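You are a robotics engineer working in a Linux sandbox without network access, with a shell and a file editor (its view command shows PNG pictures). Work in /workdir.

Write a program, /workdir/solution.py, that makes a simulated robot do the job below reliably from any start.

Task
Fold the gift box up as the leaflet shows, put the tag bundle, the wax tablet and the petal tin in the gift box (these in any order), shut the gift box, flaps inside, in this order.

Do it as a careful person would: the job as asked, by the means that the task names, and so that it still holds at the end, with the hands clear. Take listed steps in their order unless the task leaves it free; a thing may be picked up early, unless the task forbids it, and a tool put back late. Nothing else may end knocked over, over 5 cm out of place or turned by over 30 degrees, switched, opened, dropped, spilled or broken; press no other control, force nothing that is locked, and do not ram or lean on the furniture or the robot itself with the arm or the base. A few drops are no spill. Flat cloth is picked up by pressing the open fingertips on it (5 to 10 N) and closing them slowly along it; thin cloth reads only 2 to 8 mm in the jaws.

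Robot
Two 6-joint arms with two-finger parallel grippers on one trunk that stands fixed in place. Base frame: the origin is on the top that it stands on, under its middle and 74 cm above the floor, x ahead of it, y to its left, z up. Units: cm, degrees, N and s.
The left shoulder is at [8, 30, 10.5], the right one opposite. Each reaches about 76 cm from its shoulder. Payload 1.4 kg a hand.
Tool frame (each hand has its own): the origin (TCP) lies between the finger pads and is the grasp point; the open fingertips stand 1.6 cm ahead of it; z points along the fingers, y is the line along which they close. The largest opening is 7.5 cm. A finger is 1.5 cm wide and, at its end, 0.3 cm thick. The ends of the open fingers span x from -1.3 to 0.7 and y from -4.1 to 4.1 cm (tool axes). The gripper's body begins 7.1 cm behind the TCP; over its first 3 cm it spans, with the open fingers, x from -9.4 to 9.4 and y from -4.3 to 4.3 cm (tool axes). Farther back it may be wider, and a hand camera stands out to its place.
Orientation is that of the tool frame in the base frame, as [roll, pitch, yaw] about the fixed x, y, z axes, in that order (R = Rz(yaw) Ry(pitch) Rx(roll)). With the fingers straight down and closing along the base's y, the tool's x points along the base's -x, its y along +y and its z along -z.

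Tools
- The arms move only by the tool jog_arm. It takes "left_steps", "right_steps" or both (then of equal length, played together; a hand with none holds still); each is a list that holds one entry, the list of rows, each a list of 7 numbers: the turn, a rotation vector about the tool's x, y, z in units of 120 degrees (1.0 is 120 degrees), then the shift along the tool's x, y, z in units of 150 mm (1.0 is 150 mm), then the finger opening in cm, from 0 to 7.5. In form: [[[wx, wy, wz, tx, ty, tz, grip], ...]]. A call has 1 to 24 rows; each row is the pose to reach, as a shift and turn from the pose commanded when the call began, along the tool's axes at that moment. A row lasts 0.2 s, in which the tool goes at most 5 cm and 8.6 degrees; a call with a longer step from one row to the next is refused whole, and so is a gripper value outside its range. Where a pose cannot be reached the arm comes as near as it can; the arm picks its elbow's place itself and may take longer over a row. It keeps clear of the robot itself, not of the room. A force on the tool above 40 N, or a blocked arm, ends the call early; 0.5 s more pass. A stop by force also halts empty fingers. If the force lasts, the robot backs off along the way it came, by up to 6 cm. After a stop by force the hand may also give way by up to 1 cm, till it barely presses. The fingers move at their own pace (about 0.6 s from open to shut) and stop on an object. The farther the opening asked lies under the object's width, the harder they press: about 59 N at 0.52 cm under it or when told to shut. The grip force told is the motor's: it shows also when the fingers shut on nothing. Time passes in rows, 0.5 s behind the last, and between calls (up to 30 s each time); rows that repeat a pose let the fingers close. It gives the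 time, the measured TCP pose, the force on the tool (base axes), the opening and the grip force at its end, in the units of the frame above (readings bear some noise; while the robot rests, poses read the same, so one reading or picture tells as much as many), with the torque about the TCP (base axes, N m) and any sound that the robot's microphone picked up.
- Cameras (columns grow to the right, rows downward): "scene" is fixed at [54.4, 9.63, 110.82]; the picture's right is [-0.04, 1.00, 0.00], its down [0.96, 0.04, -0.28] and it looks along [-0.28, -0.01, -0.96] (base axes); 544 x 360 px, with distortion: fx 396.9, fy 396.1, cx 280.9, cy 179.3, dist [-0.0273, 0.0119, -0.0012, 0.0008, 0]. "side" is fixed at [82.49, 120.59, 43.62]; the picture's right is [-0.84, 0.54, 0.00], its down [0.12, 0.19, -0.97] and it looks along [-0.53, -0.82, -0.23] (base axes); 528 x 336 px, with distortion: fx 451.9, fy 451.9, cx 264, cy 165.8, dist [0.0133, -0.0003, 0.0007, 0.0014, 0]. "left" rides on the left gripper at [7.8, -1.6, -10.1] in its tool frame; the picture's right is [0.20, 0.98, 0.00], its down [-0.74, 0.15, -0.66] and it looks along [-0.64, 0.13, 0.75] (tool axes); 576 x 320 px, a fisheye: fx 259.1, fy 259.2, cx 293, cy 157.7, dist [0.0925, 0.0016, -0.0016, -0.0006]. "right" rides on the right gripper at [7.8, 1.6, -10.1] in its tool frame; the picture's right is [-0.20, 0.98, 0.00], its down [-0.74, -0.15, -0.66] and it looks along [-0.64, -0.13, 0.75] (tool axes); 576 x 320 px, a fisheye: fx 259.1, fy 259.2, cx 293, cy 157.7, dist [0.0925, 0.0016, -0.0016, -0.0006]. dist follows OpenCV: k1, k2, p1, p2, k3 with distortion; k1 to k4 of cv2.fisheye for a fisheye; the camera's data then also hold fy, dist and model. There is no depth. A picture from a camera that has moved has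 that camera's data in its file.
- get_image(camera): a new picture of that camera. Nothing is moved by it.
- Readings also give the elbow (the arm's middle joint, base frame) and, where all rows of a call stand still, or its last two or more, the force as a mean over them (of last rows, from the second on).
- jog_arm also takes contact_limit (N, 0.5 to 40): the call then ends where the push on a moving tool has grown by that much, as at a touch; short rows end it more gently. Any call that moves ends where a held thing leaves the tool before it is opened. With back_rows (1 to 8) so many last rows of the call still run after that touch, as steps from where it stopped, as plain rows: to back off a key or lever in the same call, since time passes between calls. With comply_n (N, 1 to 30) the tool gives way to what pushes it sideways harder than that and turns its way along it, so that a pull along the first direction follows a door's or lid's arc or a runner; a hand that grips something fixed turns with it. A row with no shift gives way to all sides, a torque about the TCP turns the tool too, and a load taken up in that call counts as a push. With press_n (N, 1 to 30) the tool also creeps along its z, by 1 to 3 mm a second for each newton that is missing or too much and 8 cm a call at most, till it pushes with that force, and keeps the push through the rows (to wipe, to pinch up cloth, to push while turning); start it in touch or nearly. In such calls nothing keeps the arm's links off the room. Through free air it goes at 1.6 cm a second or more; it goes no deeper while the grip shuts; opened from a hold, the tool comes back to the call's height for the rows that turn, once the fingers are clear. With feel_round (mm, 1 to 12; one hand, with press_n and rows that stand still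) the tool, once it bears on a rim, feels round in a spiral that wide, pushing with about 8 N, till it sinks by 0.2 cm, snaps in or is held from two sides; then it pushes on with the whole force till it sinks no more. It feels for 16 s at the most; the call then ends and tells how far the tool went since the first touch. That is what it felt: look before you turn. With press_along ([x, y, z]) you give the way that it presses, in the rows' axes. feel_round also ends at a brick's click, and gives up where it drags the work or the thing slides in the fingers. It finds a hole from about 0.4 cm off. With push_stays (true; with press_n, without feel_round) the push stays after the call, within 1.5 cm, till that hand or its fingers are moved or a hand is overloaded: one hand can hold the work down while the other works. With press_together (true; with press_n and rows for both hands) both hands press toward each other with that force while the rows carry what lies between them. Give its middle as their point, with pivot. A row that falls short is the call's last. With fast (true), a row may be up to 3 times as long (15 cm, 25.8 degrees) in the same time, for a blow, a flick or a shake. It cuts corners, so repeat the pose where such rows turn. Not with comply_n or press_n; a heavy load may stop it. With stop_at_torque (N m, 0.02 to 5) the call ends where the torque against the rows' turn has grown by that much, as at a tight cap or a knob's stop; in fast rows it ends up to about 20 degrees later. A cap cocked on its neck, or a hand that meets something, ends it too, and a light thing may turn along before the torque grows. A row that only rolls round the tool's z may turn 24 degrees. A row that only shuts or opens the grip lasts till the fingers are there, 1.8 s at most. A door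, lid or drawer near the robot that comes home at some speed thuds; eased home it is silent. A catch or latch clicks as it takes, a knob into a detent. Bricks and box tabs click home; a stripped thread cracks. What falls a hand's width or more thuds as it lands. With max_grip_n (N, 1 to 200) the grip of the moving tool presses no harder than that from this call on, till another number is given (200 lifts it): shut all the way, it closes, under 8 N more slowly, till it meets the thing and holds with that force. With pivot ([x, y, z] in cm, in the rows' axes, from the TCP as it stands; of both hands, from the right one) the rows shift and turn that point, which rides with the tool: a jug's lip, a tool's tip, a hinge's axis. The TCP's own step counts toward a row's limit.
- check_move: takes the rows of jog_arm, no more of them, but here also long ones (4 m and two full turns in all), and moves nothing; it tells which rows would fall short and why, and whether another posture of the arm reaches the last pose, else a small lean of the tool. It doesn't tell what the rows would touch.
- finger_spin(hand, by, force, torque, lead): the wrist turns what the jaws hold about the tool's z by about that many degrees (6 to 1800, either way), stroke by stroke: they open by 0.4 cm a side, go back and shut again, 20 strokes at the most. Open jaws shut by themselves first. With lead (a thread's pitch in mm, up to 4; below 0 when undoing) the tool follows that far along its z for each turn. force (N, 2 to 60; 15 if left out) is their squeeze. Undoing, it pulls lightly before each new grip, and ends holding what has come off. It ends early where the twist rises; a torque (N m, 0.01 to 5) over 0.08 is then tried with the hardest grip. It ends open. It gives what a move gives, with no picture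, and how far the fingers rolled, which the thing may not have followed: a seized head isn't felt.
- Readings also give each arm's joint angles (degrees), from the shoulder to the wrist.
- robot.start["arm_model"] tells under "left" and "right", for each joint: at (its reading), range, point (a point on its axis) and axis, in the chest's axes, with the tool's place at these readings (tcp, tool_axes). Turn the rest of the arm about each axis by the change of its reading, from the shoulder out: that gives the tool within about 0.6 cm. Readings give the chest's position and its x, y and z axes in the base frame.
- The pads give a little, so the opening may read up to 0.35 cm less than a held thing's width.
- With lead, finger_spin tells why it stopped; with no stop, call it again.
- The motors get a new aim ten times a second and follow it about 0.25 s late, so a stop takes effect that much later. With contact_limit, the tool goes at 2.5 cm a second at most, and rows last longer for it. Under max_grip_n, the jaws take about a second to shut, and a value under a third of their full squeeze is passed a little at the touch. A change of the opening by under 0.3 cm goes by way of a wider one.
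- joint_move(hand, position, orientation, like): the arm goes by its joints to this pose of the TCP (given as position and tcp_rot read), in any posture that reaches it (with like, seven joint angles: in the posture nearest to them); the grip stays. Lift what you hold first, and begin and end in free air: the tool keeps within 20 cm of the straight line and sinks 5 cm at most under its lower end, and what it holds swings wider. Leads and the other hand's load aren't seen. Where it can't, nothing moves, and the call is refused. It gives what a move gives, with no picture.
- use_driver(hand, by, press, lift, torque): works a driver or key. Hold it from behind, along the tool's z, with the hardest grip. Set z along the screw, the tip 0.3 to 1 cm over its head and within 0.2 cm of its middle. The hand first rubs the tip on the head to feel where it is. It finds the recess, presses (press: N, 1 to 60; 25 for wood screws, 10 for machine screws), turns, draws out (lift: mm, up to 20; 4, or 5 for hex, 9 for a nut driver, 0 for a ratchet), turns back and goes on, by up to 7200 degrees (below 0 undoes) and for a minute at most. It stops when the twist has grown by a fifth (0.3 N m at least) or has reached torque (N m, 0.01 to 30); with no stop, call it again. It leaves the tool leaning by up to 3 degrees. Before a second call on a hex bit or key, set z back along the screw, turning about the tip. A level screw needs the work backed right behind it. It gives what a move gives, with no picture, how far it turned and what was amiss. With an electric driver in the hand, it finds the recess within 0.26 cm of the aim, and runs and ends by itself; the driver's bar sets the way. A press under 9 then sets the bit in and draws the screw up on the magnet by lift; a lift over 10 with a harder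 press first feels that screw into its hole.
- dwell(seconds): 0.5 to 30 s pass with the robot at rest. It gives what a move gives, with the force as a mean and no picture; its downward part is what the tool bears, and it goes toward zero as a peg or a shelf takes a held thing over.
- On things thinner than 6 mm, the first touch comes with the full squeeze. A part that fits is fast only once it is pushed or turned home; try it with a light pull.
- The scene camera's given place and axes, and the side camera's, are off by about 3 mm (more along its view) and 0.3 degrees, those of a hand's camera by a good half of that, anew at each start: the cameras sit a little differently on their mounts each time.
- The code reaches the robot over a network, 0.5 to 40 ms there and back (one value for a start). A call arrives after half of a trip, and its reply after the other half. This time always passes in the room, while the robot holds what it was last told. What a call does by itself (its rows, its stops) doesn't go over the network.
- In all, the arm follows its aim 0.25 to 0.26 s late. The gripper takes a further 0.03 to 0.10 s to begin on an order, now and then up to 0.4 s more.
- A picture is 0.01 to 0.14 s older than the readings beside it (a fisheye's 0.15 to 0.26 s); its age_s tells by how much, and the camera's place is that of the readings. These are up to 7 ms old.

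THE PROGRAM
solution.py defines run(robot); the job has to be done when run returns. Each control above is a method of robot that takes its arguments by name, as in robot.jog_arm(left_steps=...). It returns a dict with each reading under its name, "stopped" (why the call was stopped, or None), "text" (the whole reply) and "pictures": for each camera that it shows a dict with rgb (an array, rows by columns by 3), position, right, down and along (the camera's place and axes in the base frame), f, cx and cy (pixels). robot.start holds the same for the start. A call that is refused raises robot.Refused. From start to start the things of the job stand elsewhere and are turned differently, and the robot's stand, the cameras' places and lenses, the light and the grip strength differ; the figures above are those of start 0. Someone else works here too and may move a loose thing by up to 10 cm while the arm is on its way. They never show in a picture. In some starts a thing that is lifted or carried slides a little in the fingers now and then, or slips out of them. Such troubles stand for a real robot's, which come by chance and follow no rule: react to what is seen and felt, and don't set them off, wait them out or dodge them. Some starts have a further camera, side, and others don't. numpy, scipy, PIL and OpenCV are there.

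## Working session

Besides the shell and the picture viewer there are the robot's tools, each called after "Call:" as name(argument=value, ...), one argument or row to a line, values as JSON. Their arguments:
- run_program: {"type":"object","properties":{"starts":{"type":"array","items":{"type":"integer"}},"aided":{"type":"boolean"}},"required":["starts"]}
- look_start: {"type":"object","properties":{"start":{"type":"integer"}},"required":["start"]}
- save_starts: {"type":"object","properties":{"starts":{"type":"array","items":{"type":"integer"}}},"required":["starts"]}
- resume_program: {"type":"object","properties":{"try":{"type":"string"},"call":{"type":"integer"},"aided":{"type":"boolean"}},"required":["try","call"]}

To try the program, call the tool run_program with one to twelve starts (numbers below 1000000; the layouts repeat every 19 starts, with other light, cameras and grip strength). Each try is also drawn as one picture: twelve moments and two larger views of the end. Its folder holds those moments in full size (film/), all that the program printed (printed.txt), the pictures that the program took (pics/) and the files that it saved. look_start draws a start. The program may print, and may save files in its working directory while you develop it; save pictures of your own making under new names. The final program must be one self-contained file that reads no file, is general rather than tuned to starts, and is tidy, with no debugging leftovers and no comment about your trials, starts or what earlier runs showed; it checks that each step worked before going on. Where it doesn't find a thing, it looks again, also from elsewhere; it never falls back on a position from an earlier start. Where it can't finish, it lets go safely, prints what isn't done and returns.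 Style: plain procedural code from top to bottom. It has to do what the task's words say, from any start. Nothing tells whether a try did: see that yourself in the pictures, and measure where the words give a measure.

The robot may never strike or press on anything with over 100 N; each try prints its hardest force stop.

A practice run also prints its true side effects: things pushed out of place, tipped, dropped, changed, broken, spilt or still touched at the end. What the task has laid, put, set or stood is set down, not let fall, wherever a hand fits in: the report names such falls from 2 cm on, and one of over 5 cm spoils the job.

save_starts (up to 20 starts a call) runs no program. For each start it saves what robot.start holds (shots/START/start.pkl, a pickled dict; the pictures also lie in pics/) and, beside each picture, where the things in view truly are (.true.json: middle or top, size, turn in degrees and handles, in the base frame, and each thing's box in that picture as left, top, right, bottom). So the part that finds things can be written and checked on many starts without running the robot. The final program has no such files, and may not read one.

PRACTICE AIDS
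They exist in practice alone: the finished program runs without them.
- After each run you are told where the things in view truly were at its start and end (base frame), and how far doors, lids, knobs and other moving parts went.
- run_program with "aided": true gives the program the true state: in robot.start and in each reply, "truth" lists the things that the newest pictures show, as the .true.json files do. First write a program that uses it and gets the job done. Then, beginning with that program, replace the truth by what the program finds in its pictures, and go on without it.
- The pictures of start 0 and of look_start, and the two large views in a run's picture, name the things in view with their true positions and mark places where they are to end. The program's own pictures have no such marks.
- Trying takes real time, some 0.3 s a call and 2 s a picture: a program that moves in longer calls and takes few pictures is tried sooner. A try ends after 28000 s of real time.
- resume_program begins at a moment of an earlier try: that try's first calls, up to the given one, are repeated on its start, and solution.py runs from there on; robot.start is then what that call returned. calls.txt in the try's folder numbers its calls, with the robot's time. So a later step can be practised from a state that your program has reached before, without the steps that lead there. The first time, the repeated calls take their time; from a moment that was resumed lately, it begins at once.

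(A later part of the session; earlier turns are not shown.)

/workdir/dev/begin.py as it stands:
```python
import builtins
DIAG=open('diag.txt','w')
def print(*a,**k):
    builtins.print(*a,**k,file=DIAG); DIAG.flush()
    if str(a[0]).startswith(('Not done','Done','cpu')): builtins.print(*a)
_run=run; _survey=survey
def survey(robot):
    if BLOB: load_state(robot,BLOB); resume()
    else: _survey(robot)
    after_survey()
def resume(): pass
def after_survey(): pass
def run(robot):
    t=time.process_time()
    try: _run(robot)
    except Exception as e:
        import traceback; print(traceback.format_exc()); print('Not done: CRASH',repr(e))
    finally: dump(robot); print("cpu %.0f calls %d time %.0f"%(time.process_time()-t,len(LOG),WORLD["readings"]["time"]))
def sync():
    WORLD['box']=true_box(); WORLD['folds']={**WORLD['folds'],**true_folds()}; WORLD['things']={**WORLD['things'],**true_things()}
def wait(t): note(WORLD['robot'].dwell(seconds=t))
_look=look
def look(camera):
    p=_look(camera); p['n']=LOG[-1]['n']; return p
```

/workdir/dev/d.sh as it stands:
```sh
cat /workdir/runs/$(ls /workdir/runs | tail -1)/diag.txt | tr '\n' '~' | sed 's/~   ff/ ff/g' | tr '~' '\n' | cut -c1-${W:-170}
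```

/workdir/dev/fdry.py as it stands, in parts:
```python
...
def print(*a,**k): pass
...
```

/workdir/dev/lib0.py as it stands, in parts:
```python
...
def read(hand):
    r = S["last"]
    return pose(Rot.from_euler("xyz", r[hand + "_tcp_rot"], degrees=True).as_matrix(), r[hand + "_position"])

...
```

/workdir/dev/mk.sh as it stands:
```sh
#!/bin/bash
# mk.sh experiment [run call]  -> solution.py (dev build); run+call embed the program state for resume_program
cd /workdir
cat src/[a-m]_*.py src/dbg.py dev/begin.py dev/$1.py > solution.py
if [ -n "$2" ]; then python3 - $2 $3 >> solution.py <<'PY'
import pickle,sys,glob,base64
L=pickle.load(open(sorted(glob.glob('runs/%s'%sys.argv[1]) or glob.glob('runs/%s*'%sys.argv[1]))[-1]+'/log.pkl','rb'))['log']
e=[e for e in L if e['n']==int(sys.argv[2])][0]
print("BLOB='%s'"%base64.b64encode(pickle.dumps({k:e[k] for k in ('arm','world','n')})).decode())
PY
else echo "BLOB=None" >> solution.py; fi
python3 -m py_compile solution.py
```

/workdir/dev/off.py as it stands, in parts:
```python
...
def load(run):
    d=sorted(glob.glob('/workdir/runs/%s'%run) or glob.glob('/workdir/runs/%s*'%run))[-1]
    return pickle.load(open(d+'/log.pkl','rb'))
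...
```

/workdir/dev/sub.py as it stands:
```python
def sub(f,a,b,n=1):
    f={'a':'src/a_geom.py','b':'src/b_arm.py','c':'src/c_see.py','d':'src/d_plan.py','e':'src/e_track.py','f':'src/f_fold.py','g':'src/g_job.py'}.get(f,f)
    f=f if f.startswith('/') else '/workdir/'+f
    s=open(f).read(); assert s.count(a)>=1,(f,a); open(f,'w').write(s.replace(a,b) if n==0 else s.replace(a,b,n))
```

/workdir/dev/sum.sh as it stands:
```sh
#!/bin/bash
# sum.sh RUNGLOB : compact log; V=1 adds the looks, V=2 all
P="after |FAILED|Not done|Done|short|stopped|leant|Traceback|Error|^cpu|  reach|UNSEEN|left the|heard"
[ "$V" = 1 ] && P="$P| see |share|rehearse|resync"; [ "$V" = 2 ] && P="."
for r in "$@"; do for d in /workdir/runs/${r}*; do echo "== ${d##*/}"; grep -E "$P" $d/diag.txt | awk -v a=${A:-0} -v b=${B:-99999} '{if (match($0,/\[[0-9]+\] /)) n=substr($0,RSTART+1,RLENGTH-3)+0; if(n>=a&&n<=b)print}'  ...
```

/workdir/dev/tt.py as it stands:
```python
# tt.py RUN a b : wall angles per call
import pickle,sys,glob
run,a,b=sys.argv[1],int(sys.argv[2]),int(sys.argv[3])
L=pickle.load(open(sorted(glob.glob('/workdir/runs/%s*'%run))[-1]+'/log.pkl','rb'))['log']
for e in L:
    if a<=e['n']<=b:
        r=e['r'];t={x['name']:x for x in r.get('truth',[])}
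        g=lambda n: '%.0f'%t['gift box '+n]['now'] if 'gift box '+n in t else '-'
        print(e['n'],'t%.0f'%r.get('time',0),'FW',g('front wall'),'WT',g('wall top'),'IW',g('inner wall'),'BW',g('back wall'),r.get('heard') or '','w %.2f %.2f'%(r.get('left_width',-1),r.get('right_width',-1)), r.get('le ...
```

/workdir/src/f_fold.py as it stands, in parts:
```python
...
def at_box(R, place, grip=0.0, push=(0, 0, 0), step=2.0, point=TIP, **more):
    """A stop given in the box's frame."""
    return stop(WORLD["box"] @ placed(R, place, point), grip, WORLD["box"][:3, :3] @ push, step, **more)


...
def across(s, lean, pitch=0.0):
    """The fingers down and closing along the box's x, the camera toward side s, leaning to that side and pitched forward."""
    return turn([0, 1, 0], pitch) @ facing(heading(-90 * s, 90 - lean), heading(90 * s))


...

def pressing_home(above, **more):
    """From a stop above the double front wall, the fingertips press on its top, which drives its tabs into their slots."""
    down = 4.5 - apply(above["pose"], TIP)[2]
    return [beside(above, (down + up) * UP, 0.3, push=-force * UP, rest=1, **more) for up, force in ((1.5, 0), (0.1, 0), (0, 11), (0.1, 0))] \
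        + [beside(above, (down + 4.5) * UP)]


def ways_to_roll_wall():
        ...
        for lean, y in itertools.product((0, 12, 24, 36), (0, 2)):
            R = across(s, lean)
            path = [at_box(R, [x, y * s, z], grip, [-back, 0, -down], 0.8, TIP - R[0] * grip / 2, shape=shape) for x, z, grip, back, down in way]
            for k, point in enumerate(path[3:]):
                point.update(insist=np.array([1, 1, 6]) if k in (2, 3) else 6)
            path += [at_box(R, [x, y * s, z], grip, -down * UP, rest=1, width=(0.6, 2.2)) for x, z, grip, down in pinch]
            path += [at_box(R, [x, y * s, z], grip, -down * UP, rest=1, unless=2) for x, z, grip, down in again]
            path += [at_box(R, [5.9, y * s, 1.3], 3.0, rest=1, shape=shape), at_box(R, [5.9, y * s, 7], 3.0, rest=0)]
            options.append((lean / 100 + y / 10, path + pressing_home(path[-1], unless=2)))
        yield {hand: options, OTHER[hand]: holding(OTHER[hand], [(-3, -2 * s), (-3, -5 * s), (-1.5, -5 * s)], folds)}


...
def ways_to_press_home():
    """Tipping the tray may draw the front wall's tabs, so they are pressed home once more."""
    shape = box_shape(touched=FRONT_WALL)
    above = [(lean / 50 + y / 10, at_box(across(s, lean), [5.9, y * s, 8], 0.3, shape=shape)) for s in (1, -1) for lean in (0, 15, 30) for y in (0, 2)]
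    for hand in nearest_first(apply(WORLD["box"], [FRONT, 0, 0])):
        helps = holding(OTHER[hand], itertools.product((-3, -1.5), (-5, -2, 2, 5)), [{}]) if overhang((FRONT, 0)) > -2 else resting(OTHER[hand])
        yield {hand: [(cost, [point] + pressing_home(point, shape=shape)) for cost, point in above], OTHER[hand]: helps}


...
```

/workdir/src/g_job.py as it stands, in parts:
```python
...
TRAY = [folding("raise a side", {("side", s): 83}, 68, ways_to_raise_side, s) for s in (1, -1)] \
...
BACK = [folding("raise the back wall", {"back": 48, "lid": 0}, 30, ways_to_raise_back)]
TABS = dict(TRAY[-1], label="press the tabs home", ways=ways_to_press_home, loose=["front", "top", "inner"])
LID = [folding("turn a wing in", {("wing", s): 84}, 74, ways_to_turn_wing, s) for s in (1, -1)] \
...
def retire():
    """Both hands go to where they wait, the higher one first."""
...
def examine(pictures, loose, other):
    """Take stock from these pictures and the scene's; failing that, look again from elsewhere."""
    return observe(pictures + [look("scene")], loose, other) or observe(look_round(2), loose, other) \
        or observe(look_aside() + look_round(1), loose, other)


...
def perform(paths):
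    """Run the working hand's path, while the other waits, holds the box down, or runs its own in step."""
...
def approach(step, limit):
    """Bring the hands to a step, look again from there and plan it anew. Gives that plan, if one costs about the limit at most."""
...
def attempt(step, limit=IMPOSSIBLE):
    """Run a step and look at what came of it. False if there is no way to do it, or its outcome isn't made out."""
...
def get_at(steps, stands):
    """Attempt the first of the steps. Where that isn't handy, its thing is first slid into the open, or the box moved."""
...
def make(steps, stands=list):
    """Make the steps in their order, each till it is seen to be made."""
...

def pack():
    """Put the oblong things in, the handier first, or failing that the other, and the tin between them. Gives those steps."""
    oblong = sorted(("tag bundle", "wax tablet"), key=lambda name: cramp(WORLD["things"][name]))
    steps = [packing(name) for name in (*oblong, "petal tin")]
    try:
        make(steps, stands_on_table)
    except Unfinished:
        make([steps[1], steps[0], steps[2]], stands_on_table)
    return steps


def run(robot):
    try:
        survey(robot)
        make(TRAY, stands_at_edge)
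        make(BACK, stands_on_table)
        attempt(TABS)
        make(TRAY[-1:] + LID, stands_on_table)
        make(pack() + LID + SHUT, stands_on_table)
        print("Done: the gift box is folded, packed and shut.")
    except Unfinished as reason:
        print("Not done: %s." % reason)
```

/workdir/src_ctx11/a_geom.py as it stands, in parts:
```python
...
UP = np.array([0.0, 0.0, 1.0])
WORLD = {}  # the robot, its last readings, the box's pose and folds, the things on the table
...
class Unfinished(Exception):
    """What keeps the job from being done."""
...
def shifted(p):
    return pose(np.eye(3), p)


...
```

```bash
cd /workdir; V=1 dev/sum.sh 063; python3 dev/tt.py 063 330 700 | awk '{k=$4" "$6" "$8; if(k!=l||/click/)print; l=k}' | cut -c1-100 | head -70
```

```text
== 063_start53
 resync right [ .4 .57 .35 -1.71 .92 -.69]
[326] see .92 sll(.1 .0 .1) slr(.1 .2 .4) ERR box(.08 -.03 .4) WT 78/70 IW 101/108
[338] see FW,WT,IW .98 FW=56 WT=36 IW=75 sll(.1 -.1 .2) slr(-.0 -.2 -.3) ERR box(.05 -.15 -.1) FE+ 90/84 IW 75/65 WT 36/48 FE- 90/84
[338] press tabs home: box(-.1 .2 .1) FW=53 WT=48 IW=65
[343] see .96 slr(.1 .1 .2) sll(.1 .0 .2) ERR box(.11 -.32 -.4) IW 76/65 WT 37/48 FE- 90/84 FE+ 90/84
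 [365] stopped in row 2 (right hand): held thing left tool; commanded pose is now measured one
 [366] stopped in row 3 (right hand): held thing left tool; commanded pose is now measured one
 [374] heard: click, click
[386] see FW,WT,IW,BE+,BE- .96 BE+=83 BE-=84 slr(.0 .2 .4) sll(-.4 .3 -.3) ERR box(.05 -.27 -.3)
[386] lock inner wall: box(-.1 .3 .3) BW=30
 rehearse [23. -9.] -90 [0.4 .8 .3] [0.7 .9 1.1]
 rehearse [21. -8.] -90 [0.4 1. .3] [0.7]
 rehearse [23. -4.] -82 [0.3 .7 .2] [0.7]
[389] see tag .92 slr(.2 .1 .1) ERR box(.05 -.08 .4) tag(-.0 .3 0)
[398] see tag .94 slr(.3 .1 .2) ERR box(.06 -.14 .2) tag(-.1 .1 1)
[398] move tag bundle aside: box(-.1 .1 -.2) BW=30
[401] see wax .94 slr(.0 -.0 -.0) ERR box(.07 -.03 .5) wax(-.2 .2 1)
[407] see wax .95 slr(.2 .1 -.0) ERR box(.04 -.08 .3) wax(-.3 -.0 -0)
[407] move wax tablet aside: BW=30
 resync right [-.4 -.04 -.91 1.03 -.79 -.39]
[411] see .95 slr(.0 .2 .3) ERR box(.03 -.17 .0)
[419] see box .98 slr(.0 .1 .1) ERR box(.03 -.00 -.0)
[419] move: LID=-1
[424] see .96 sll(-.1 .0 -.2) slr(-.1 .2 .1) ERR box(.01 .06 .1)
[439] see W+ .87 W+=85 sll(.0 -.0 .2) slr(.2 -.1 -.4) ERR box(.11 .11 .1)
[439] turn a wing in: FLAP=-1 W+=85
[445] see .94 sll(-.1 .1 -.2) slr(-.1 .1 .2) ERR box(.14 .14 .4)
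[460] see W- .94 W-=88 sll(-.1 .0 -.0) slr(.2 -.2 -.6) ERR box(.11 .14 .1)
[460] turn a wing in: box(-.1 -.1 -.1) BW=31 LID=-2 FLAP=-1 W+=85 W-=85
 rehearse [23.19 -8.96] -88 [] [1.2]
 rehearse [23. -9.] -90 [0.1] [1.1]
 rehearse [ 22. -11.] -103 [0.2] [0.7]
[463] see .98 slr(.1 .1 .0) ERR box(-.04 .09 .1)
[471] see box .98 slr(.1 -.1 -.0) ERR box(-.05 .04 .1)
[471] move: BW=32 LID=-2 FLAP=-1 W+=85 W-=85
[476] see .97 sll(-.1 -.0 -.1) slr(-.1 .1 .2) ERR box(.02 .09 .1)
[491] see FLAP .93 FLAP=73 sll(-.1 .1 .1) slr(.1 -.0 -.4) ERR box(.04 .17 .1)
[491] turn flap in: box(-.0 -.2 -.1) BW=27 FLAP=74 W+=85 W-=85
[494] see tag .97 slr(-.1 .1 .1) ERR box(.06 .17 .3) tag(-.1 .1 1)
[503] see tag .97 slr(-.1 .0 -.2) ERR box(.06 .21 .3) tag(-.2 .2 1)
[503] put tag bundle in: box(-.1 -.2 -.3) BW=27 FLAP=74 W+=85 W-=85
[507] see wax .96 sll(-.3 .1 -.3) ERR box(.07 .15 .2) wax(-.0 .1 -0)
[516] see wax .97 sll(-.5 .0 -.6) ERR box(.09 .19 .4) wax(.3 .3 -1)
[516] put wax tablet in: box(-.1 -.2 -.4) BW=28 FLAP=74 W+=85 W-=85
[519] see pet .96 sll(.0 .0 .0) ERR box(.07 .17 .2) pet(-.0 .5 -12)
[523] see pet .96 sll(.0 .0 .0) ERR box(.08 .17 .2) pet(-.1 .1 31)
[532] see pet .96 sll(.0 .0 .0) ERR box(.08 .17 .2) pet(-.4 .1 14)
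[532] get petal tin into open: box(-.1 -.2 -.2) BW=28 FLAP=74 W+=85 W-=85
 rehearse [23. -9.] -90 [0.3] [0.5]
[535] see .97 slr(.1 .1 .0) ERR box(.05 .15 .2)
[543] see box .97 slr(-.0 .2 .0) ERR box(.10 .03 .3)
[543] move: FLAP=74 W+=85 W-=85
[546] see pet .93 sll(-.2 .1 .1) ERR box(.13 .06 .2) pet(.1 .2 -8)
[550] see pet .95 sll(.4 .1 .1) ERR box(.13 .06 .1) pet(.7 -.6 150)
[554] see pet .96 sll(.0 .0 .0) ERR box(.13 .08 .1) pet(-.2 .2 -2)
[558] see pet .96 sll(.0 .0 .0) ERR box(.13 .08 .0) pet(-.0 .4 -13)
[562] see pet .96 sll(.0 .0 .0) ERR box(.13 .08 .0) pet(-.2 .2 -2)
[568] see pet .96 sll(.0 .0 .0) ERR box(.13 .07 .1) pet(-.5 .2 9)
[568] get petal tin into open: box(-.1 -.1 -.1) FLAP=74 W+=85 W-=85
[571] see pet .95 sll(.3 .0 .1) ERR box(.19 .07 .1) pet(-.3 .0 -25)
[575] see pet .94 sll(-.0 .0 .0) ERR box(.17 .09 .0) pet(-.1 .2 -10)
[579] see pet .96 sll(.0 .0 .0) ERR box(.16 .09 .0) pet(-.1 .2 -6)
[589] see pet .96 moved(.3 -1.0 5.2) sll(-.2 .0 -.0) ERR box(.13 .13 -.6) pet(.4 -.8 20)
[589] put petal tin in: box(-.1 -.1 .6) BW=31 FLAP=74 W+=85
[594] see .94 sll(-.1 .0 -.0) slr(.0 .1 .1) ERR box(.21 .09 -.2) pet(.3 -.8 20)
[616] see LID,FLAP .97 LID=86 FLAP=88 moved(1.0 -.1 -.6) slr(-.1 .1 .1) sll(-.1 .2 -.1) ERR box(.07 -.16 -.2) BE- 81/89 BE+ 81/89 pet(.4 -.8
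[624] see BW,LID .93 BW=88 LID=86 sll(-.1 .3 -.1) slr(-.0 .1 .1) ERR box(.20 -.12 .2) LID 86/93 BE+ 82/89 wax(.7 -.3 0) pet(.3 -.9 18)
[624] shut lid: box(-.2 .1 -.2) BW=87 LID=93 FLAP=87 W+=88 W-=88
Done: gift box is folded, packed and shut.
cpu 175 calls 304 time 1688
330 t962 FW 55 WT 50 IW 74 BW 35  w 0.34 0.00 [0.3, -1.4, 15.4] [-0.3, -1.7, 24.6]
332 t965 FW 53 WT 48 IW 65 BW 35  w 0.34 0.00 [-1.5, 1.3, -3.3] [-1.6, -1.3, 24.1]
345 t1006 FW 90 WT 47 IW 63 BW 35  w 0.00 7.01 [-1.6, 2.3, 28.2] [9.6, 2.8, 0.4]
346 t1007 FW 90 WT 46 IW 63 BW 35  w 0.00 6.44 [-2.1, 1.1, 26.8] [1.6, 0.1, -5.5]
347 t1008 FW 86 WT 51 IW 74 BW 35  w 0.00 4.43 [-1.3, 1.8, 28.2] [-4.5, -2.9, -1.0]
348 t1009 FW 88 WT 50 IW 91 BW 35  w 0.00 3.50 [-0.9, 0.8, 27.0] [4.6, 2.2, 5.2]
349 t1010 FW 88 WT 60 IW 90 BW 35  w 0.00 3.00 [-2.2, 2.6, 27.5] [-0.9, -0.6, 4.0]
350 t1012 FW 88 WT 64 IW 94 BW 35  w 0.00 2.58 [-1.5, 1.2, 27.0] [-6.2, -3.7, 0.0]
351 t1012 FW 89 WT 67 IW 100 BW 35  w 0.00 1.73 [-1.7, 1.0, 27.7] [-7.7, -6.5, 0.5]
352 t1013 FW 90 WT 69 IW 111 BW 35  w 0.00 0.88 [-1.0, 1.2, 27.0] [-7.2, -3.9, -0.2]
355 t1017 FW 90 WT 70 IW 109 BW 35  w 0.00 0.98 [-1.3, 1.1, 26.5] [4.6, 1.0, 6.5]
356 t1018 FW 90 WT 73 IW 107 BW 35  w 0.00 0.92 [-1.5, 0.6, 27.7] [0.2, 1.1, 10.9]
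357 t1019 FW 90 WT 75 IW 105 BW 35  w 0.00 0.91 [-1.9, 0.5, 26.3] [-4.6, -1.4, 18.3]
359 t1022 FW 90 WT 74 IW 104 BW 35  w 0.00 3.61 [-1.8, 1.1, 26.7] [7.2, 2.5, 0.2]
360 t1022 FW 90 WT 74 IW 105 BW 34  w 0.00 1.81 [-1.9, 0.6, 26.0] [-7.0, -3.1, -0.6]
361 t1023 FW 90 WT 74 IW 106 BW 34  w 0.00 0.89 [-2.2, 0.5, 26.1] [-6.5, -3.1, 0.0]
363 t1025 FW 90 WT 74 IW 107 BW 34  w 0.00 0.89 [-0.5, 0.8, 25.7] [-8.4, -2.7, 0.3]
364 t1027 FW 90 WT 73 IW 107 BW 34  w 0.00 0.91 [-0.9, 1.3, 25.5] [5.9, 2.2, 1.1]
365 t1028 FW 90 WT 73 IW 106 BW 34  w 0.00 1.01 [-2.3, 1.0, 5.8] [0.7, -0.2, 1.0]
366 t1029 FW 90 WT 72 IW 106 BW 34  w 0.00 2.01 [-0.2, -1.6, 0.5] [-1.9, -1.8, -0.1]
367 t1030 FW 90 WT 73 IW 107 BW 34  w 0.00 0.92 [-2.1, 0.5, 24.1] [-0.8, -1.7, 11.4]
370 t1034 FW 90 WT 72 IW 106 BW 34  w 0.00 1.52 [-1.3, 1.1, 23.7] [2.2, 1.2, -1.2]
372 t1036 FW 90 WT 71 IW 109 BW 34  w 0.00 0.85 [-1.8, -0.2, 23.0] [1.0, 1.0, 4.4]
373 t1038 FW 90 WT 75 IW 106 BW 34  w 0.00 0.86 [-1.6, 2.5, 25.6] [-0.5, -1.1, 20.1]
374 t1039 FW 91 WT 80 IW 101 BW 31 click, click w 0.00 0.90 [-2.3, 3.1, 29.0] [-0.6, -2.2, 24.1]
375 t1040 FW 90 WT 80 IW 101 BW 26  w 0.00 0.98 [-1.7, 2.0, 27.8] [-1.3, -1.1, 23.7]
378 t1044 FW 89 WT 79 IW 100 BW 29  w 0.00 2.96 [0.9, 0.4, 23.4] [2.1, 0.0, 2.4]
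399 t1117 FW - WT 79 IW - BW 30  w 0.00 0.00 [-2.2, 0.3, -1.9] [4.4, 1.2, 1.2]
402 t1124 FW - WT - IW 100 BW 30  w 0.00 0.00 [-2.0, 0.1, -1.8] [-0.8, -1.0, 8.2]
403 t1126 FW - WT 79 IW - BW 30  w 0.00 0.00 [-1.8, -0.5, -1.7] [3.6, 0.6, 7.9]
406 t1132 FW 89 WT 79 IW 100 BW 30  w 0.00 0.00 [-1.0, 0.9, -1.0] [-6.4, 1.5, -5.7]
413 t1156 FW 90 WT 79 IW 102 BW 30  w 0.00 0.91 [-1.9, -0.5, -0.8] [1.4, 2.2, -0.1]
414 t1161 FW 90 WT 78 IW 102 BW 30  w 0.00 0.91 [-1.1, 0.3, -1.4] [2.2, 0.8, 7.2]
415 t1162 FW 90 WT 77 IW 102 BW 30  w 0.00 2.78 [-1.6, 0.7, -1.0] [3.1, 2.8, 0.6]
465 t1343 FW 90 WT 76 IW 104 BW 32  w 2.03 0.86 [-4.6, -0.4, -2.0] [1.9, 2.2, 1.6]
467 t1346 FW 90 WT 75 IW 104 BW 32  w 2.03 2.78 [-2.7, -0.2, -3.7] [2.0, 2.5, 0.8]
537 t1508 FW 90 WT 74 IW 106 BW 29  w 5.10 0.84 [-5.4, 0.6, -5.1] [2.1, 3.7, -0.3]
539 t1512 FW 90 WT 73 IW 105 BW 29  w 5.10 2.79 [-5.4, 0.8, -4.1] [4.1, 2.1, 0.1]
```

```bash
cd /workdir; cat > dev/x55.py <<'E'
def after_survey():
    examine([], ["box"], WORLD["folds"]); attempt(TABS)
    for dx in (0.4,-0.4):
        p=approach(TABS,9); h=next(iter(p)); print('DX',dx)
        p[h]=[dict(s,pose=shifted(WORLD['box'][:3,0]*dx)@s['pose']) for s in p[h]]
        perform(p); retire()
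    raise Unfinished('test')
E
grep -n "^ *54[0-4]" runs/063_start53/calls.txt | cut -c1-100; dev/mk.sh x55 063_start53 543
```

```text
540:540 1513.4 s jog_arm
541:541 1513.4 s get_image
542:542 1516.4 s jog_arm
543:543 1516.4 s get_image
544:544 1521.0 s jog_arm
```

Call:
resume_program(
  try="063_start53",
  call=543,
  aided=true,
)

```text
start 53: the program ran to its end; ended at 1563 s after 30 calls; force stops 0; side effects: none; picture: runs/064_start53/film.png
truly, at the start (base frame, cm): gift box middle [21.9, 13.4, 0.2], turned 89.0 degrees; tag bundle middle [21.4, -16.5, 0.8], turned 172.0 degrees; gift box inside top [21.7, 13.4, 0.3], turned 89.0 degrees; wax tablet middle [12.3, -13.4, 0.8], turned 111.0 degrees; petal tin middle [10.9, 45.0, 0.9], turned -37.0 degrees; gift box right front ear middle [30.8, 24.5, 0.2], turned to -0.0 degrees (shut 90.0, open 0.0); gift box inner wall middle [35.2, 13.1, 0.2], turned to -0.0 degrees (shut 90.0, open 0.0); gift box wall top middle [32.8, 13.1, 0.2], turned to -0.0 degrees (shut 90.0, open 0.0); gift box right side middle [22.1, 24.7, 0.2], turned to 0.0 degrees (shut 90.0, open 0.0); gift box front wall middle [30.3, 13.2, 0.2], turned to -0.0 degrees (shut 90.0, open 0.0); gift box right back ear middle [13.8, 24.9, 0.2], turned to 0.0 degrees (shut 90.0, open 0.0); gift box left front ear middle [30.2, 1.9, 0.2], turned to -0.0 degrees (shut 90.0, open 0.0); gift box back wall middle [13.4, 13.6, 0.2], turned to -0.0 degrees (shut 90.0, open 0.0); gift box left side middle [21.6, 2.1, 0.2], turned to 0.0 degrees (shut 90.0, open 0.0); gift box right lid wing middle [5.5, 24.0, 0.2], turned to 0.0 degrees (shut 90.0, open 0.0); gift box lid middle [5.5, 13.8, 0.2], turned to -0.0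 degrees (shut 90.0, open 0.0)
truly, at the end (base frame, cm): gift box middle [23.1, -8.8, 0.2], turned -1.0 degrees; tag bundle middle [27.8, -9.5, 1.1], turned 178.0 degrees; gift box inside top [23.1, -8.6, 0.3], turned -1.0 degrees; wax tablet middle [17.8, -8.3, 1.1], turned 179.0 degrees; petal tin middle [23.8, 45.3, 0.9], turned -37.0 degrees; gift box right front ear middle [29.5, -14.8, 2.4], turned to 89.6 degrees (shut 90.0, open 0.0); gift box lid flap middle [23.5, 11.0, 9.3], turned to 74.3 degrees (shut 90.0, open 0.0); gift box wall top middle [23.0, -14.7, 4.6], turned to 73.3 degrees (shut 90.0, open 0.0); gift box right side middle [32.3, -8.9, 2.3], turned to 88.4 degrees (shut 90.0, open 0.0); gift box right lid wing middle [32.2, 5.7, 6.4], turned to 85.2 degrees (shut 90.0, open 0.0); gift box front wall middle [23.0, -15.0, 2.3], turned to 89.6 degrees (shut 90.0, open 0.0); gift box inner wall middle [23.0, -14.3, 2.5], turned to 105.3 degrees (shut 90.0, open 0.0); gift box lid middle [23.4, 6.3, 4.9], turned to -0.9 degrees (shut 90.0, open 0.0); gift box right back ear middle [30.0, -2.7, 2.4], turned to 82.6 degrees (shut 90.0, open 0.0); gift box left lid wing middle [14.5, 6.0, 6.5], turned to 84.9 degrees (shut 90.0, open 0.0); gift box left side middle [13.9, -8.6, 2.3], turned to 88.4 degrees (shut 90.0, open 0.0)
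truly, parts that move: gift box right front ear turns from 90 (shut) to 0 (open) degrees: -0 at the start, -0 to 89.6 on the way, 89.6 at the end; gift box inner wall turns from 90 (shut) to 0 (open) degrees: -0 at the start, -0 to 111.2 on the way, 105.3 at the end; gift box wall top turns from 90 (shut) to 0 (open) degrees: -0 at the start, -0 to 79.5 on the way, 73.3 at the end; gift box right side turns from 90 (shut) to 0 (open) degrees: 0 at the start, 0 to 90.1 on the way, 88.4 at the end; gift box front wall turns from 90 (shut) to 0 (open) degrees: -0 at the start, -0 to 90.6 on the way, 89.6 at the end; gift box right back ear turns from 90 (shut) to 0 (open) degrees: 0 at the start, 0 to 85.3 on the way, 82.6 at the end; gift box left front ear turns from 90 (shut) to 0 (open) degrees: -0 at the start, -0 to 93.7 on the way, 89.6 at the end; gift box back wall turns from 90 (shut) to 0 (open) degrees: -0 at the start, -0 to 35.5 on the way, 28.9 at the end
Not done: test.
cpu 12 calls 30 time 1563
```

```bash
cd /workdir; sh dev/d.sh; python3 - <<'E'
import pickle
L=pickle.load(open('runs/064_start53/log.pkl','rb'))['log']
for e in L:
    t={x['name']:x for x in e['r'].get('truth',[])}
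    if 'gift box wall top' in t: print(e['n'], t['gift box wall top']['now'], t['gift box inner wall']['now'],end=' | ')
print(t['gift box wall top'], t['gift box inner wall'])
E
```

```text
[544] see box 0.96 ERR box(0.12 0.06 0.2)
PLAN press the tabs home 0.46 | r az90 dip90 cam-90 | l az91 dip69 cam-97 joints 1.5 | gap 32.0
[547] see  0.97 slr(0.1 0.1 0.0) ERR box(0.08 0.10 0.1)
[548]   2: FE-=90 BE+=83 BE-=83 S+=88 S-=88 FW=90 WT=73 IW=105 BW=29 W+=85 | r tip(5.9 0.1 5.8) d(-0.1 0.0 -0.2) F(0 1 2) w0.34
[549]   3: | r tip(5.9 0.3 4.7) d(-0.1 0.2 0.1) F(-1 2 2) w0.34
[550]   4: | r tip(5.9 0.3 4.3) d(-0.1 0.2 -0.2) F(-0 0 11) w0.34
[551]   5: | r tip(5.9 0.3 4.7) d(-0.1 0.2 0.1) F(1 -2 -3) w0.34
[552]   6: | r tip(5.8 0.4 8.8) d(-0.2 0.3 -0.2) F(1 0 -4) w0.34
[555] see FW,WT,IW 0.97 FW=86 WT=78 IW=101 slr(0.3 -0.1 -0.1) ERR box(-0.01 0.09 0.3)
[555] after press the tabs home: FE-=90 BE+=83 S+=88 S-=88 FW=90 WT=73 IW=105 FLAP=74 W+=85 W-=85
PLAN press the tabs home 0.45 | r az90 dip90 cam-90 | l az91 dip69 cam-97 joints 1.5 | gap 31.8
[558] see  0.97 slr(0.1 0.0 0.1) ERR box(-0.01 0.06 0.0)
DX 0.4
[559]   2: | r tip(6.4 0.2 5.7) d(0.1 0.2 -0.3) F(-1 -1 3) w0.34
[560]   3: | r tip(6.3 0.2 4.5) d(-0.0 0.1 -0.1) F(1 1 3) w0.33
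[561]   4: | r tip(6.4 0.3 4.4) d(0.1 0.2 -0.1) F(-3 3 13) w0.33
[562]   5: | r tip(6.3 0.1 4.5) d(-0.0 0.0 -0.1) F(0 1 -0) w0.33
[563]   6: | r tip(6.1 0.4 8.8) d(-0.2 0.3 -0.2) F(-1 -0 -2) w0.34
PLAN press the tabs home 0.46 | r az90 dip90 cam-90 | l az91 dip69 cam-96 joints 1.5 | gap 31.8
[567] see  0.97 slr(0.1 0.1 0.1) ERR box(0.00 0.08 0.1)
DX -0.4
[568]   2: | r tip(5.7 0.1 5.5) d(0.2 -0.0 -0.5) F(2 1 2) w0.34
[569]   3: | r tip(5.6 0.1 4.5) d(0.1 -0.0 -0.2) F(1 2 4) w0.34
[570]   4: | r tip(5.6 0.2 4.4) d(0.1 0.1 -0.2) F(-0 4 12) w0.34
[571]   5: | r tip(5.5 0.1 4.6) d(-0.0 0.0 -0.0) F(2 -0 -3) w0.34
[572]   6: | r tip(5.3 0.4 8.7) d(-0.2 0.3 -0.3) F(0 0 -3) w0.34
Not done: test.
cpu 12 calls 30 time 1563
544 73.3 105.3 | 545 73.3 105.3 | 546 73.3 105.3 | 547 73.3 105.3 | 548 73.3 105.3 | 549 73.3 105.3 | 550 73.3 105.3 | 551 73.3 105.3 | 552 73.3 105.3 | 553 73.3 105.3 | 554 73.3 105.3 | 555 73.3 105.3 | 556 73.3 105.3 | 557 73.3 105.3 | 558 73.3 105.3 | 559 73.3 105.3 | 560 73.3 105.3 | 561 73.3 105.3 | 562 73.3 105.3 | 563 73.3 105.3 | 564 73.3 105.3 | 565 73.3 105.3 | 566 73.3 105.3 | 567 73.3 105.3 | 568 73.3 105.3 | 569 73.3 105.3 | 570 73.3 105.3 | 571 73.3 105.3 | 572 73.3 105.3 | 573 73.3 105.3 | {'name': 'gift box wall top', 'centre': [23.0, -14.7, 4.6], 'moves': 'turns', 'axis': [-1.0, 0.02, 0.0], 'pivot': [23.0, -15.1, 4.5], 'now': 73.3, 'shut_open': [90.0, 0.0]} {'name': 'gift box inner wall', 'centre': [23.0, -14.3, 2.5], 'handles': [[23.0, -14.3, 1.2]], 'moves': 'turns', 'axis': [-1.0, 0.02, 0.0], 'pivot': [23.0, -14.4, 4.7], 'now': 105.3, 'shut_open': [90.0, 0.0]}
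```

```bash
cd /workdir; cat > dev/x55.py <<'E'
def after_survey():
    examine([], ["box"], WORLD["folds"])
    for dx,f in ((-0.4,15),(-0.4,19),(0,23),(-0.4,23),(-0.7,23),(-0.4,28)):
        p=approach(TABS,9); h=next(iter(p)); print('DX',dx,f)
        p[h]=[dict(s,pose=shifted(WORLD['box'][:3,0]*dx)@s['pose'],push=s['push']*f/11) for s in p[h]]
        perform(p); retire()
    raise Unfinished('test')
E
dev/mk.sh x55 063_start53 543
```

```text
(no output)
```

Call:
resume_program(
  try="063_start53",
  call=543,
  aided=true,
)

```text
start 53: the program ran to its end; ended at 1598 s after 55 calls; force stops 0; side effects: none; picture: runs/065_start53/film.png
truly, at the start (base frame, cm): gift box middle [21.9, 13.4, 0.2], turned 89.0 degrees; tag bundle middle [21.4, -16.5, 0.8], turned 172.0 degrees; gift box inside top [21.7, 13.4, 0.3], turned 89.0 degrees; wax tablet middle [12.3, -13.4, 0.8], turned 111.0 degrees; petal tin middle [10.9, 45.0, 0.9], turned -37.0 degrees; gift box right front ear middle [30.8, 24.5, 0.2], turned to -0.0 degrees (shut 90.0, open 0.0); gift box inner wall middle [35.2, 13.1, 0.2], turned to -0.0 degrees (shut 90.0, open 0.0); gift box wall top middle [32.8, 13.1, 0.2], turned to -0.0 degrees (shut 90.0, open 0.0); gift box right side middle [22.1, 24.7, 0.2], turned to 0.0 degrees (shut 90.0, open 0.0); gift box front wall middle [30.3, 13.2, 0.2], turned to -0.0 degrees (shut 90.0, open 0.0); gift box right back ear middle [13.8, 24.9, 0.2], turned to 0.0 degrees (shut 90.0, open 0.0); gift box left front ear middle [30.2, 1.9, 0.2], turned to -0.0 degrees (shut 90.0, open 0.0); gift box back wall middle [13.4, 13.6, 0.2], turned to -0.0 degrees (shut 90.0, open 0.0); gift box left side middle [21.6, 2.1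, 0.2], turned to 0.0 degrees (shut 90.0, open 0.0); gift box right lid wing middle [5.5, 24.0, 0.2], turned to 0.0 degrees (shut 90.0, open 0.0); gift box lid middle [5.5, 13.8, 0.2], turned to -0.0 degrees (shut 90.0, open 0.0)
truly, at the end (base frame, cm): gift box middle [23.2, -9.3, 0.2], turned -1.0 degrees; tag bundle middle [27.8, -10.0, 1.1], turned 178.0 degrees; gift box inside top [23.2, -9.1, 0.3], turned -1.0 degrees; wax tablet middle [17.8, -8.7, 1.1], turned 179.0 degrees; petal tin middle [23.8, 45.3, 0.9], turned -37.0 degrees; gift box right front ear middle [29.5, -15.3, 2.4], turned to 89.5 degrees (shut 90.0, open 0.0); gift box wall top middle [23.1, -15.2, 4.5], turned to 86.9 degrees (shut 90.0, open 0.0); gift box lid flap middle [23.5, 10.4, 9.5], turned to 74.2 degrees (shut 90.0, open 0.0); gift box right side middle [32.4, -9.4, 2.3], turned to 88.9 degrees (shut 90.0, open 0.0); gift box front wall middle [23.1, -15.6, 2.3], turned to 89.3 degrees (shut 90.0, open 0.0); gift box right lid wing middle [32.2, 5.1, 6.6], turned to 85.2 degrees (shut 90.0, open 0.0); gift box inner wall middle [23.1, -14.9, 2.4], turned to 92.1 degrees (shut 90.0, open 0.0); gift box lid middle [23.4, 5.7, 5.1], turned to -0.9 degrees (shut 90.0, open 0.0); gift box right back ear middle [30.0, -3.2, 2.3], turned to 82.6 degrees (shut 90.0, open 0.0); gift box left lid wing middle [14.6, 5.4, 6.6], turned to 84.9 degrees (shut 90.0, open 0.0); gift box left side middle [14.0, -9.1, 2.3], turned to 88.9 degrees (shut 90.0, open 0.0)
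truly, parts that move: gift box right front ear turns from 90 (shut) to 0 (open) degrees: -0 at the start, -0 to 89.6 on the way, 89.5 at the end; gift box inner wall turns from 90 (shut) to 0 (open) degrees: -0 at the start, -0 to 105.3 on the way, 92.1 at the end; gift box wall top turns from 90 (shut) to 0 (open) degrees: -0 at the start, -0 to 86.9 on the way, 86.9 at the end; gift box right side turns from 90 (shut) to 0 (open) degrees: 0 at the start, 0 to 88.9 on the way, 88.9 at the end; gift box front wall turns from 90 (shut) to 0 (open) degrees: -0 at the start, -0 to 89.8 on the way, 89.3 at the end; gift box right back ear turns from 90 (shut) to 0 (open) degrees: 0 at the start, 0 to 82.6 on the way, 82.6 at the end; gift box left front ear turns from 90 (shut) to 0 (open) degrees: -0 at the start, -0 to 89.6 on the way, 89.5 at the end; gift box back wall turns from 90 (shut) to 0 (open) degrees: -0 at the start, -0 to 29.9 on the way, 29.9 at the end
Not done: test.
cpu 8 calls 55 time 1598
```

```bash
cd /workdir; sh dev/d.sh | grep -E "DX| 4:| 6:|heard|stopped"
```

```text
DX -0.4 15
[550]   4: W+=85 | r tip(5.6 0.4 4.3) d(0.0 0.3 -0.2) F(-1 -1 16) w0.33
[552]   6: | r tip(5.4 0.5 8.8) d(-0.2 0.4 -0.2) F(1 0 -3) w0.34
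DX -0.4 19
[559]   4: | r tip(5.8 0.2 4.3) d(0.2 0.1 -0.2) F(-0 2 18) w0.34
[561]   6: | r tip(5.4 0.6 8.8) d(-0.2 0.4 -0.2) F(-1 -0 -2) w0.34
DX 0 23
[568]   4: WT=80 IW=99 | r tip(6.1 0.1 4.2) d(0.1 -0.0 -0.3) F(-1 2 21) w0.33
[570]   6: | r tip(5.7 0.4 8.7) d(-0.2 0.3 -0.3) F(1 1 -3) w0.34
DX -0.4 23
[577]   4: WT=82 IW=97 | r tip(5.7 -0.0 4.2) d(0.1 -0.1 -0.3) F(-2 1 21) w0.33
[579]   6: | r tip(5.4 0.4 8.6) d(-0.2 0.4 -0.4) F(-0 0 -2) w0.34
DX -0.7 23
[586]   4: box(0.4 -0.1 -0.1) BW=30 | r tip(5.0 0.7 2.0) d(0.3 0.6 -2.5) F(-1 -1 3) w0.33
[588]   6: box(0.4 -0.1 -0.1) | r tip(4.5 0.3 8.8) d(-0.3 0.2 -0.2) F(2 -0 -2) w0.34
DX -0.4 28
[595]   4: WT=86 IW=93 | r tip(5.6 0.2 4.0) d(0.0 0.2 -0.5) F(-2 0 25) w0.33
[597]   6: | r tip(5.4 0.4 8.9) d(-0.1 0.4 -0.2) F(0 -1 -3) w0.34
```

```bash
cd /workdir; cp -r src src_ctx12; python3 - <<'E'
exec(open('/workdir/dev/sub.py').read())
sub('f','''def pressing_home(above, **more):''','''def pressing_home(above, force, **more):''')
sub('f','''push=-force * UP, rest=1, **more) for up, force in ((1.5, 0), (0.1, 0), (0, 11), (0.1, 0))]''','''push=-push * UP, rest=1, **more) for up, push in ((1.5, 0), (0.1, 0), (0, force), (0.1, 0))]''')
sub('f','''pressing_home(path[-1], unless=2)''','''pressing_home(path[-1], 11, unless=2)''')
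sub('f','''    """Tipping the tray may draw the front wall's tabs, so they are pressed home once more."""''','''    """A firm press seats the tabs fully. Where the front overhangs the table, the other hand holds the floor down meanwhile."""''')
sub('f','''at_box(across(s, lean), [5.9, y * s, 8], 0.3, shape=shape))''','''at_box(across(s, lean), [5.75, y * s, 8], 0.3, shape=shape))''')
sub('f','''itertools.product((-3, -1.5), (-5, -2, 2, 5)), [{}])''','''itertools.product((-4.5, -3.7), (-5, -2, 2, 5)), [{}])''')
sub('f','''pressing_home(point, shape=shape))''','''pressing_home(point, 29, shape=shape))''')
sub('g','''def pack():''','''def fold_tray():
    """Fold the tray and press its tabs home. A front wall that springs open at that is locked anew."""
    for _ in range(3):
        make(TRAY, stands_at_edge)
        if get_at([TABS], stands_on_table) and TABS["made"]():
            return
    raise Unfinished("could not " + TABS["label"])


def pack():''')
sub('g','''        make(TRAY, stands_at_edge)
        make(BACK, stands_on_table)
        attempt(TABS)
        make(TRAY[-1:] + LID, stands_on_table)
''','''        fold_tray()
        make(BACK, stands_on_table)
        fold_tray()
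        make(LID, stands_on_table)
''')
E
cat src/e_track.py; cat dev/dryall.sh
```

```text
# ---------------------------------------------------------------- keeping track of the box

FOLDS = list(PANELS)[1:]


def fit_box(pictures, prior, spread, reaches):
    """Fit the box's pose and folds to the pictures."""
    def adopt(x):
        WORLD.update(box=on_table(*x[:3]), folds=dict(zip(FOLDS, x[3:].tolist())))

    fit_outline(pictures, adopt, box_values(), prior, spread, 0.5, reaches)


def box_values():
    return np.r_[WORLD["box"][:2, 3], yaw_of(WORLD["box"]), [WORLD["folds"][name] for name in FOLDS]]


def scan_folds(pictures, loose, guesses):
    """Find the angles of the loose folds that the pictures bear out best: from the guesses and the best of a coarse grid,
    each fold is tried at all its angles, alone and with the one before it making up for it."""
    def merit(angles):
        WORLD["folds"] = {**WORLD["folds"], **dict(zip(loose, angles))}
        seen = [(agreement(picture)[0] @ [1, -0.4], overlap(picture)) for picture in pictures]
        return np.vdot(seen, [(1, 0.02) if picture["camera"] in HANDS else (2, 0.15) for picture in pictures]) - np.abs(angles - guesses[0]).sum() / 8

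    moves = dict(zip(loose, np.eye(len(loose))))
    moves = [moves[name] - moves[PANELS[name][0]] for name in loose if PANELS[name][0] in loose] + list(moves.values())
    grid = [np.r_[pair, guesses[1][2:]] for pair in itertools.product(range(0, 101, 6), repeat=2) if 1 < len(loose) < 6]
    ends = []
    for best in guesses[:len(loose)] + sorted(grid, key=merit)[-2:]:
        for move in moves[::-1]:
            tries = [best + change * move for change in range(-120, 121, 3)]
            best = max([best] + [angles for angles in tries if np.abs((angles - 49) * move).max() < 63], key=merit)
        ends.append(best)
    merit(max(ends, key=merit))


def outline_share(pictures):
    """The share of the box's outline that is seen where it should be."""
    seen, expected = sum(agreement(picture)[1] * (1 if picture["camera"] in HANDS else 3) for picture in pictures)
    return seen / max(expected, 150)


def track_box(pictures, loose, other):
    """Find the box near where it is expected, with its loose folds at any angle. Gives the share of its outline that is seen."""
    prior, guesses = box_values(), [np.array([folds[name] for name in loose], float) for folds in (WORLD["folds"], other)]
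    spread = np.r_[0.5, 0.5, 2, [30 if name in loose else 0.7 + 1.8 * (WORLD["folds"][name] > 8) for name in FOLDS]]
    for picture in pictures:
        place_camera(picture)
    fit_box(pictures, prior, spread, (24, 16, 10, 6))
    if loose:
        scan_folds(pictures, loose, guesses)
    fit_box(pictures, prior, spread, (10, 7, 5, 3, 3))
    return outline_share(pictures)


# ---------------------------------------------------------------- finding the things

def oval(x, y, a, b):
    return [x, y] + turn(UP, np.arange(0, 360, 15))[:, :2, 0] * [a, b]


# What the things look like from above: patches of colour, the whole top first.
LOOKS = {"tag bundle": [((215, 200, 172), mirrored([(4, 2.4), (-4, 2.4)])), ((130, 52, 70), mirrored([(-1.85, 2.4), (-2.8, 2.4)])),
                        ((100, 55, 125), oval(1.85, 0.05, 1.15, 1.1)), ((190, 140, 55), oval(1.85, 0.05, 0.45, 0.45)),
                        ((70, 80, 40), oval(0.3, 0.55, 0.5, 0.25))],
         "wax tablet": [((220, 172, 68), mirrored([(3.1, 1.9), (-3.1, 1.9)])), ((65, 80, 30), mirrored([(2.4, 0), (-1.6, 0.8), (-2.6, 0.5)]))],
         "petal tin": [((215, 212, 205), oval(0, 0, 2.3, 2.3)), ((240, 230, 210), oval(0, 0, 1.9, 1.9)), ((200, 60, 80), oval(0.7, 0, 0.85, 0.85)),
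                       ((175, 160, 145), oval(-0.75, 0, 0.2, 1.4))]}
TABLE_COLOUR, CARD_COLOUR = (185, 170, 142), (45, 85, 55)


def tints(rgb):
    """Two tints and the fine detail of an image, none of which changes much with the light."""
    red, green, blue = np.moveaxis(np.log(cv2.GaussianBlur(rgb, (0, 0), 1.3) + 8), 2, 0)
    fine, coarse = (cv2.GaussianBlur(np.log(rgb.sum(2) + 24), (0, 0), size) for size in (0.8, 2.5))
    return np.dstack([red - green, blue - green, 0.1 * np.tanh((fine - coarse) / 0.08)])


def likeness(name, ground, yaw):
    """A thing from above at four pixels a cm, and a mask of it with a little of the ground."""
    image, mask = np.full((176, 176, 3), ground, np.float32), np.zeros((176, 176), np.float32)
    for colour, outline in LOOKS[name]:
        corners = [np.int32(np.round(16 * np.array(outline) @ turn(UP, -yaw)[:2, :2] + 87.5))]
        cv2.fillPoly(image, corners, colour)
        cv2.polylines(cv2.fillPoly(mask, corners, 1), corners, True, 1, 20)
    image, mask = (cv2.resize(each, (44, 44), interpolation=cv2.INTER_AREA) for each in (image, mask))
    return tints(image), np.uint8(mask > 0.5)


def match_thing(picture, name, middle, radius):
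    """The best match for a thing's top near a place, on the table and not on another thing: its score, up to 1, and the thing's pose."""
    frame, grid = shifted([*middle, THINGS[name][2]]), np.arange(-radius - 5.375, radius + 5.4, 0.25)
    above = tints(from_above(picture, picture["smooth"], frame, grid, grid))
    above += np.random.default_rng(0).normal(0, 0.02, above.shape)
    places = middle + np.stack(np.meshgrid(grid[:-43], grid[:-43]), -1) + 5.375
    allowed = np.abs((places - WORLD["table"][:2, 3]) @ WORLD["table"][:2, 0] + 21) < 25
    for other in set(WORLD["things"]) - {name}:
        allowed &= np.linalg.norm(places - WORLD["things"][other][:2, 3], axis=2) > 3.5

    def match(ground, yaw):
        image, mask = likeness(name, ground, yaw)
        scores = np.where(allowed, cv2.matchTemplate(above, image, cv2.TM_CCOEFF_NORMED, mask=mask), 0)
        return scores.max(), ground, yaw, *places.reshape(-1, 2)[scores.argmax()]

    _, ground, yaw, *_ = max(match(ground, yaw) for ground in (TABLE_COLOUR, CARD_COLOUR) for yaw in range(0, 360, 15))
    score, _, yaw, x, y = max(match(ground, yaw + change) for change in range(-10, 11, 2))
    return score, on_table(x, y, yaw)


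def find_thing(pictures, name, radius):
    """Note where a thing is, if one of the pictures shows it within so many cm of where it should be."""
    middle, best = WORLD["things"].get(name, shifted([15, 0, 0]))[:2, 3], (0.6, None)
    for picture in pictures:
        if best[0] < 0.75:
            best = max(best, match_thing(picture, name, middle, radius), key=lambda match: match[0])
    if best[1] is not None:
        WORLD["things"] = {**WORLD["things"], name: best[1]}
    return best[1] is not None


# ---------------------------------------------------------------- taking stock

# The folds that a locked front wall holds fast.
LOCKED = {"top": 78, "inner": 101, ("side", 1): 89, ("side", -1): 89, ("front ear", 1): 90, ("front ear", -1): 90}


def is_tray():
    """Only a locked front wall stays upright."""
    return WORLD["folds"]["front"] > 78


def is_inside(name):
    x, y, _ = apply(inverse(WORLD["box"]), WORLD["things"][name][:3, 3])
    return abs(x) < FRONT and abs(y) < FLANK


def move_box(box):
    """Note that the box, and what is in it, now stands there."""
    change = box @ inverse(WORLD["box"])
    WORLD["things"] = {name: change @ T if is_inside(name) else T for name, T in WORLD["things"].items()}
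    WORLD["box"] = box


def find_box(pictures, loose, other):
    """Find the box as it is expected; failing that, elsewhere, then with the other folds, then folded anyhow."""
    box, folds, bent = WORLD["box"], WORLD["folds"], [name for name in loose if name in FOLDS]
    best = (0.66, box, folds)
    for turns, start, names, enough in (((-40, -20, 0, 20, 40) * ("box" in loose), folds, bent, 0.85), (range(-80, 81, 20), folds, bent, 0.8),
                                        (range(-80, 81, 20), other, bent, 0.7), (range(-80, 81, 20), other, FOLDS, 0.7)):
        WORLD.update(box=box, folds=start)
        if turns:
            search_box(pictures, turns)
        share = track_box(pictures, names, other)
        if share < 0.85: print("   share", "%.2f" % share)  # DEV
        if share > best[0] + 0.04:
            best = (share, WORLD["box"], WORLD["folds"])
        if best[0] > enough:
            break
    if best[1] is not WORLD["box"]:
        WORLD.update(box=best[1], folds=best[2])
        track_box(pictures, [], other)
    WORLD.update(box=box, folds=best[2])
    move_box(best[1])
    if is_tray():
        WORLD["folds"] = {**WORLD["folds"], **LOCKED}
    return best[0] > 0.7


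def observe(pictures, loose, other):
    """Update the box and the things from pictures, the scene's last. `loose` names what may have changed,
    and `other` the folds that the box may have instead of the expected ones. False if any of it isn't made out."""
    expected = dict(WORLD)  # DEV
    seen = find_box(pictures, loose, other)
    found = [name for name in THINGS if (name in loose or not is_inside(name)) and find_thing(pictures[(name in loose) - 1:], name, 13)]
    seen = all([name in found or find_thing(pictures[::-1], name, 65) for name in loose if name in THINGS]) and seen
    checked(pictures, loose, expected, other, seen)  # DEV
    return seen
#!/bin/bash
export OMP_NUM_THREADS=1 OPENBLAS_NUM_THREADS=1; cd /workdir; mkdir -p /tmp/dry; rm -f /tmp/dry/*
echo ${@:-$(seq 0 18)} | tr ' ' '\n' | xargs -P2 -I{} sh -c 'python3 dev/dry.py {} > /tmp/dry/{}.txt 2>&1'
```

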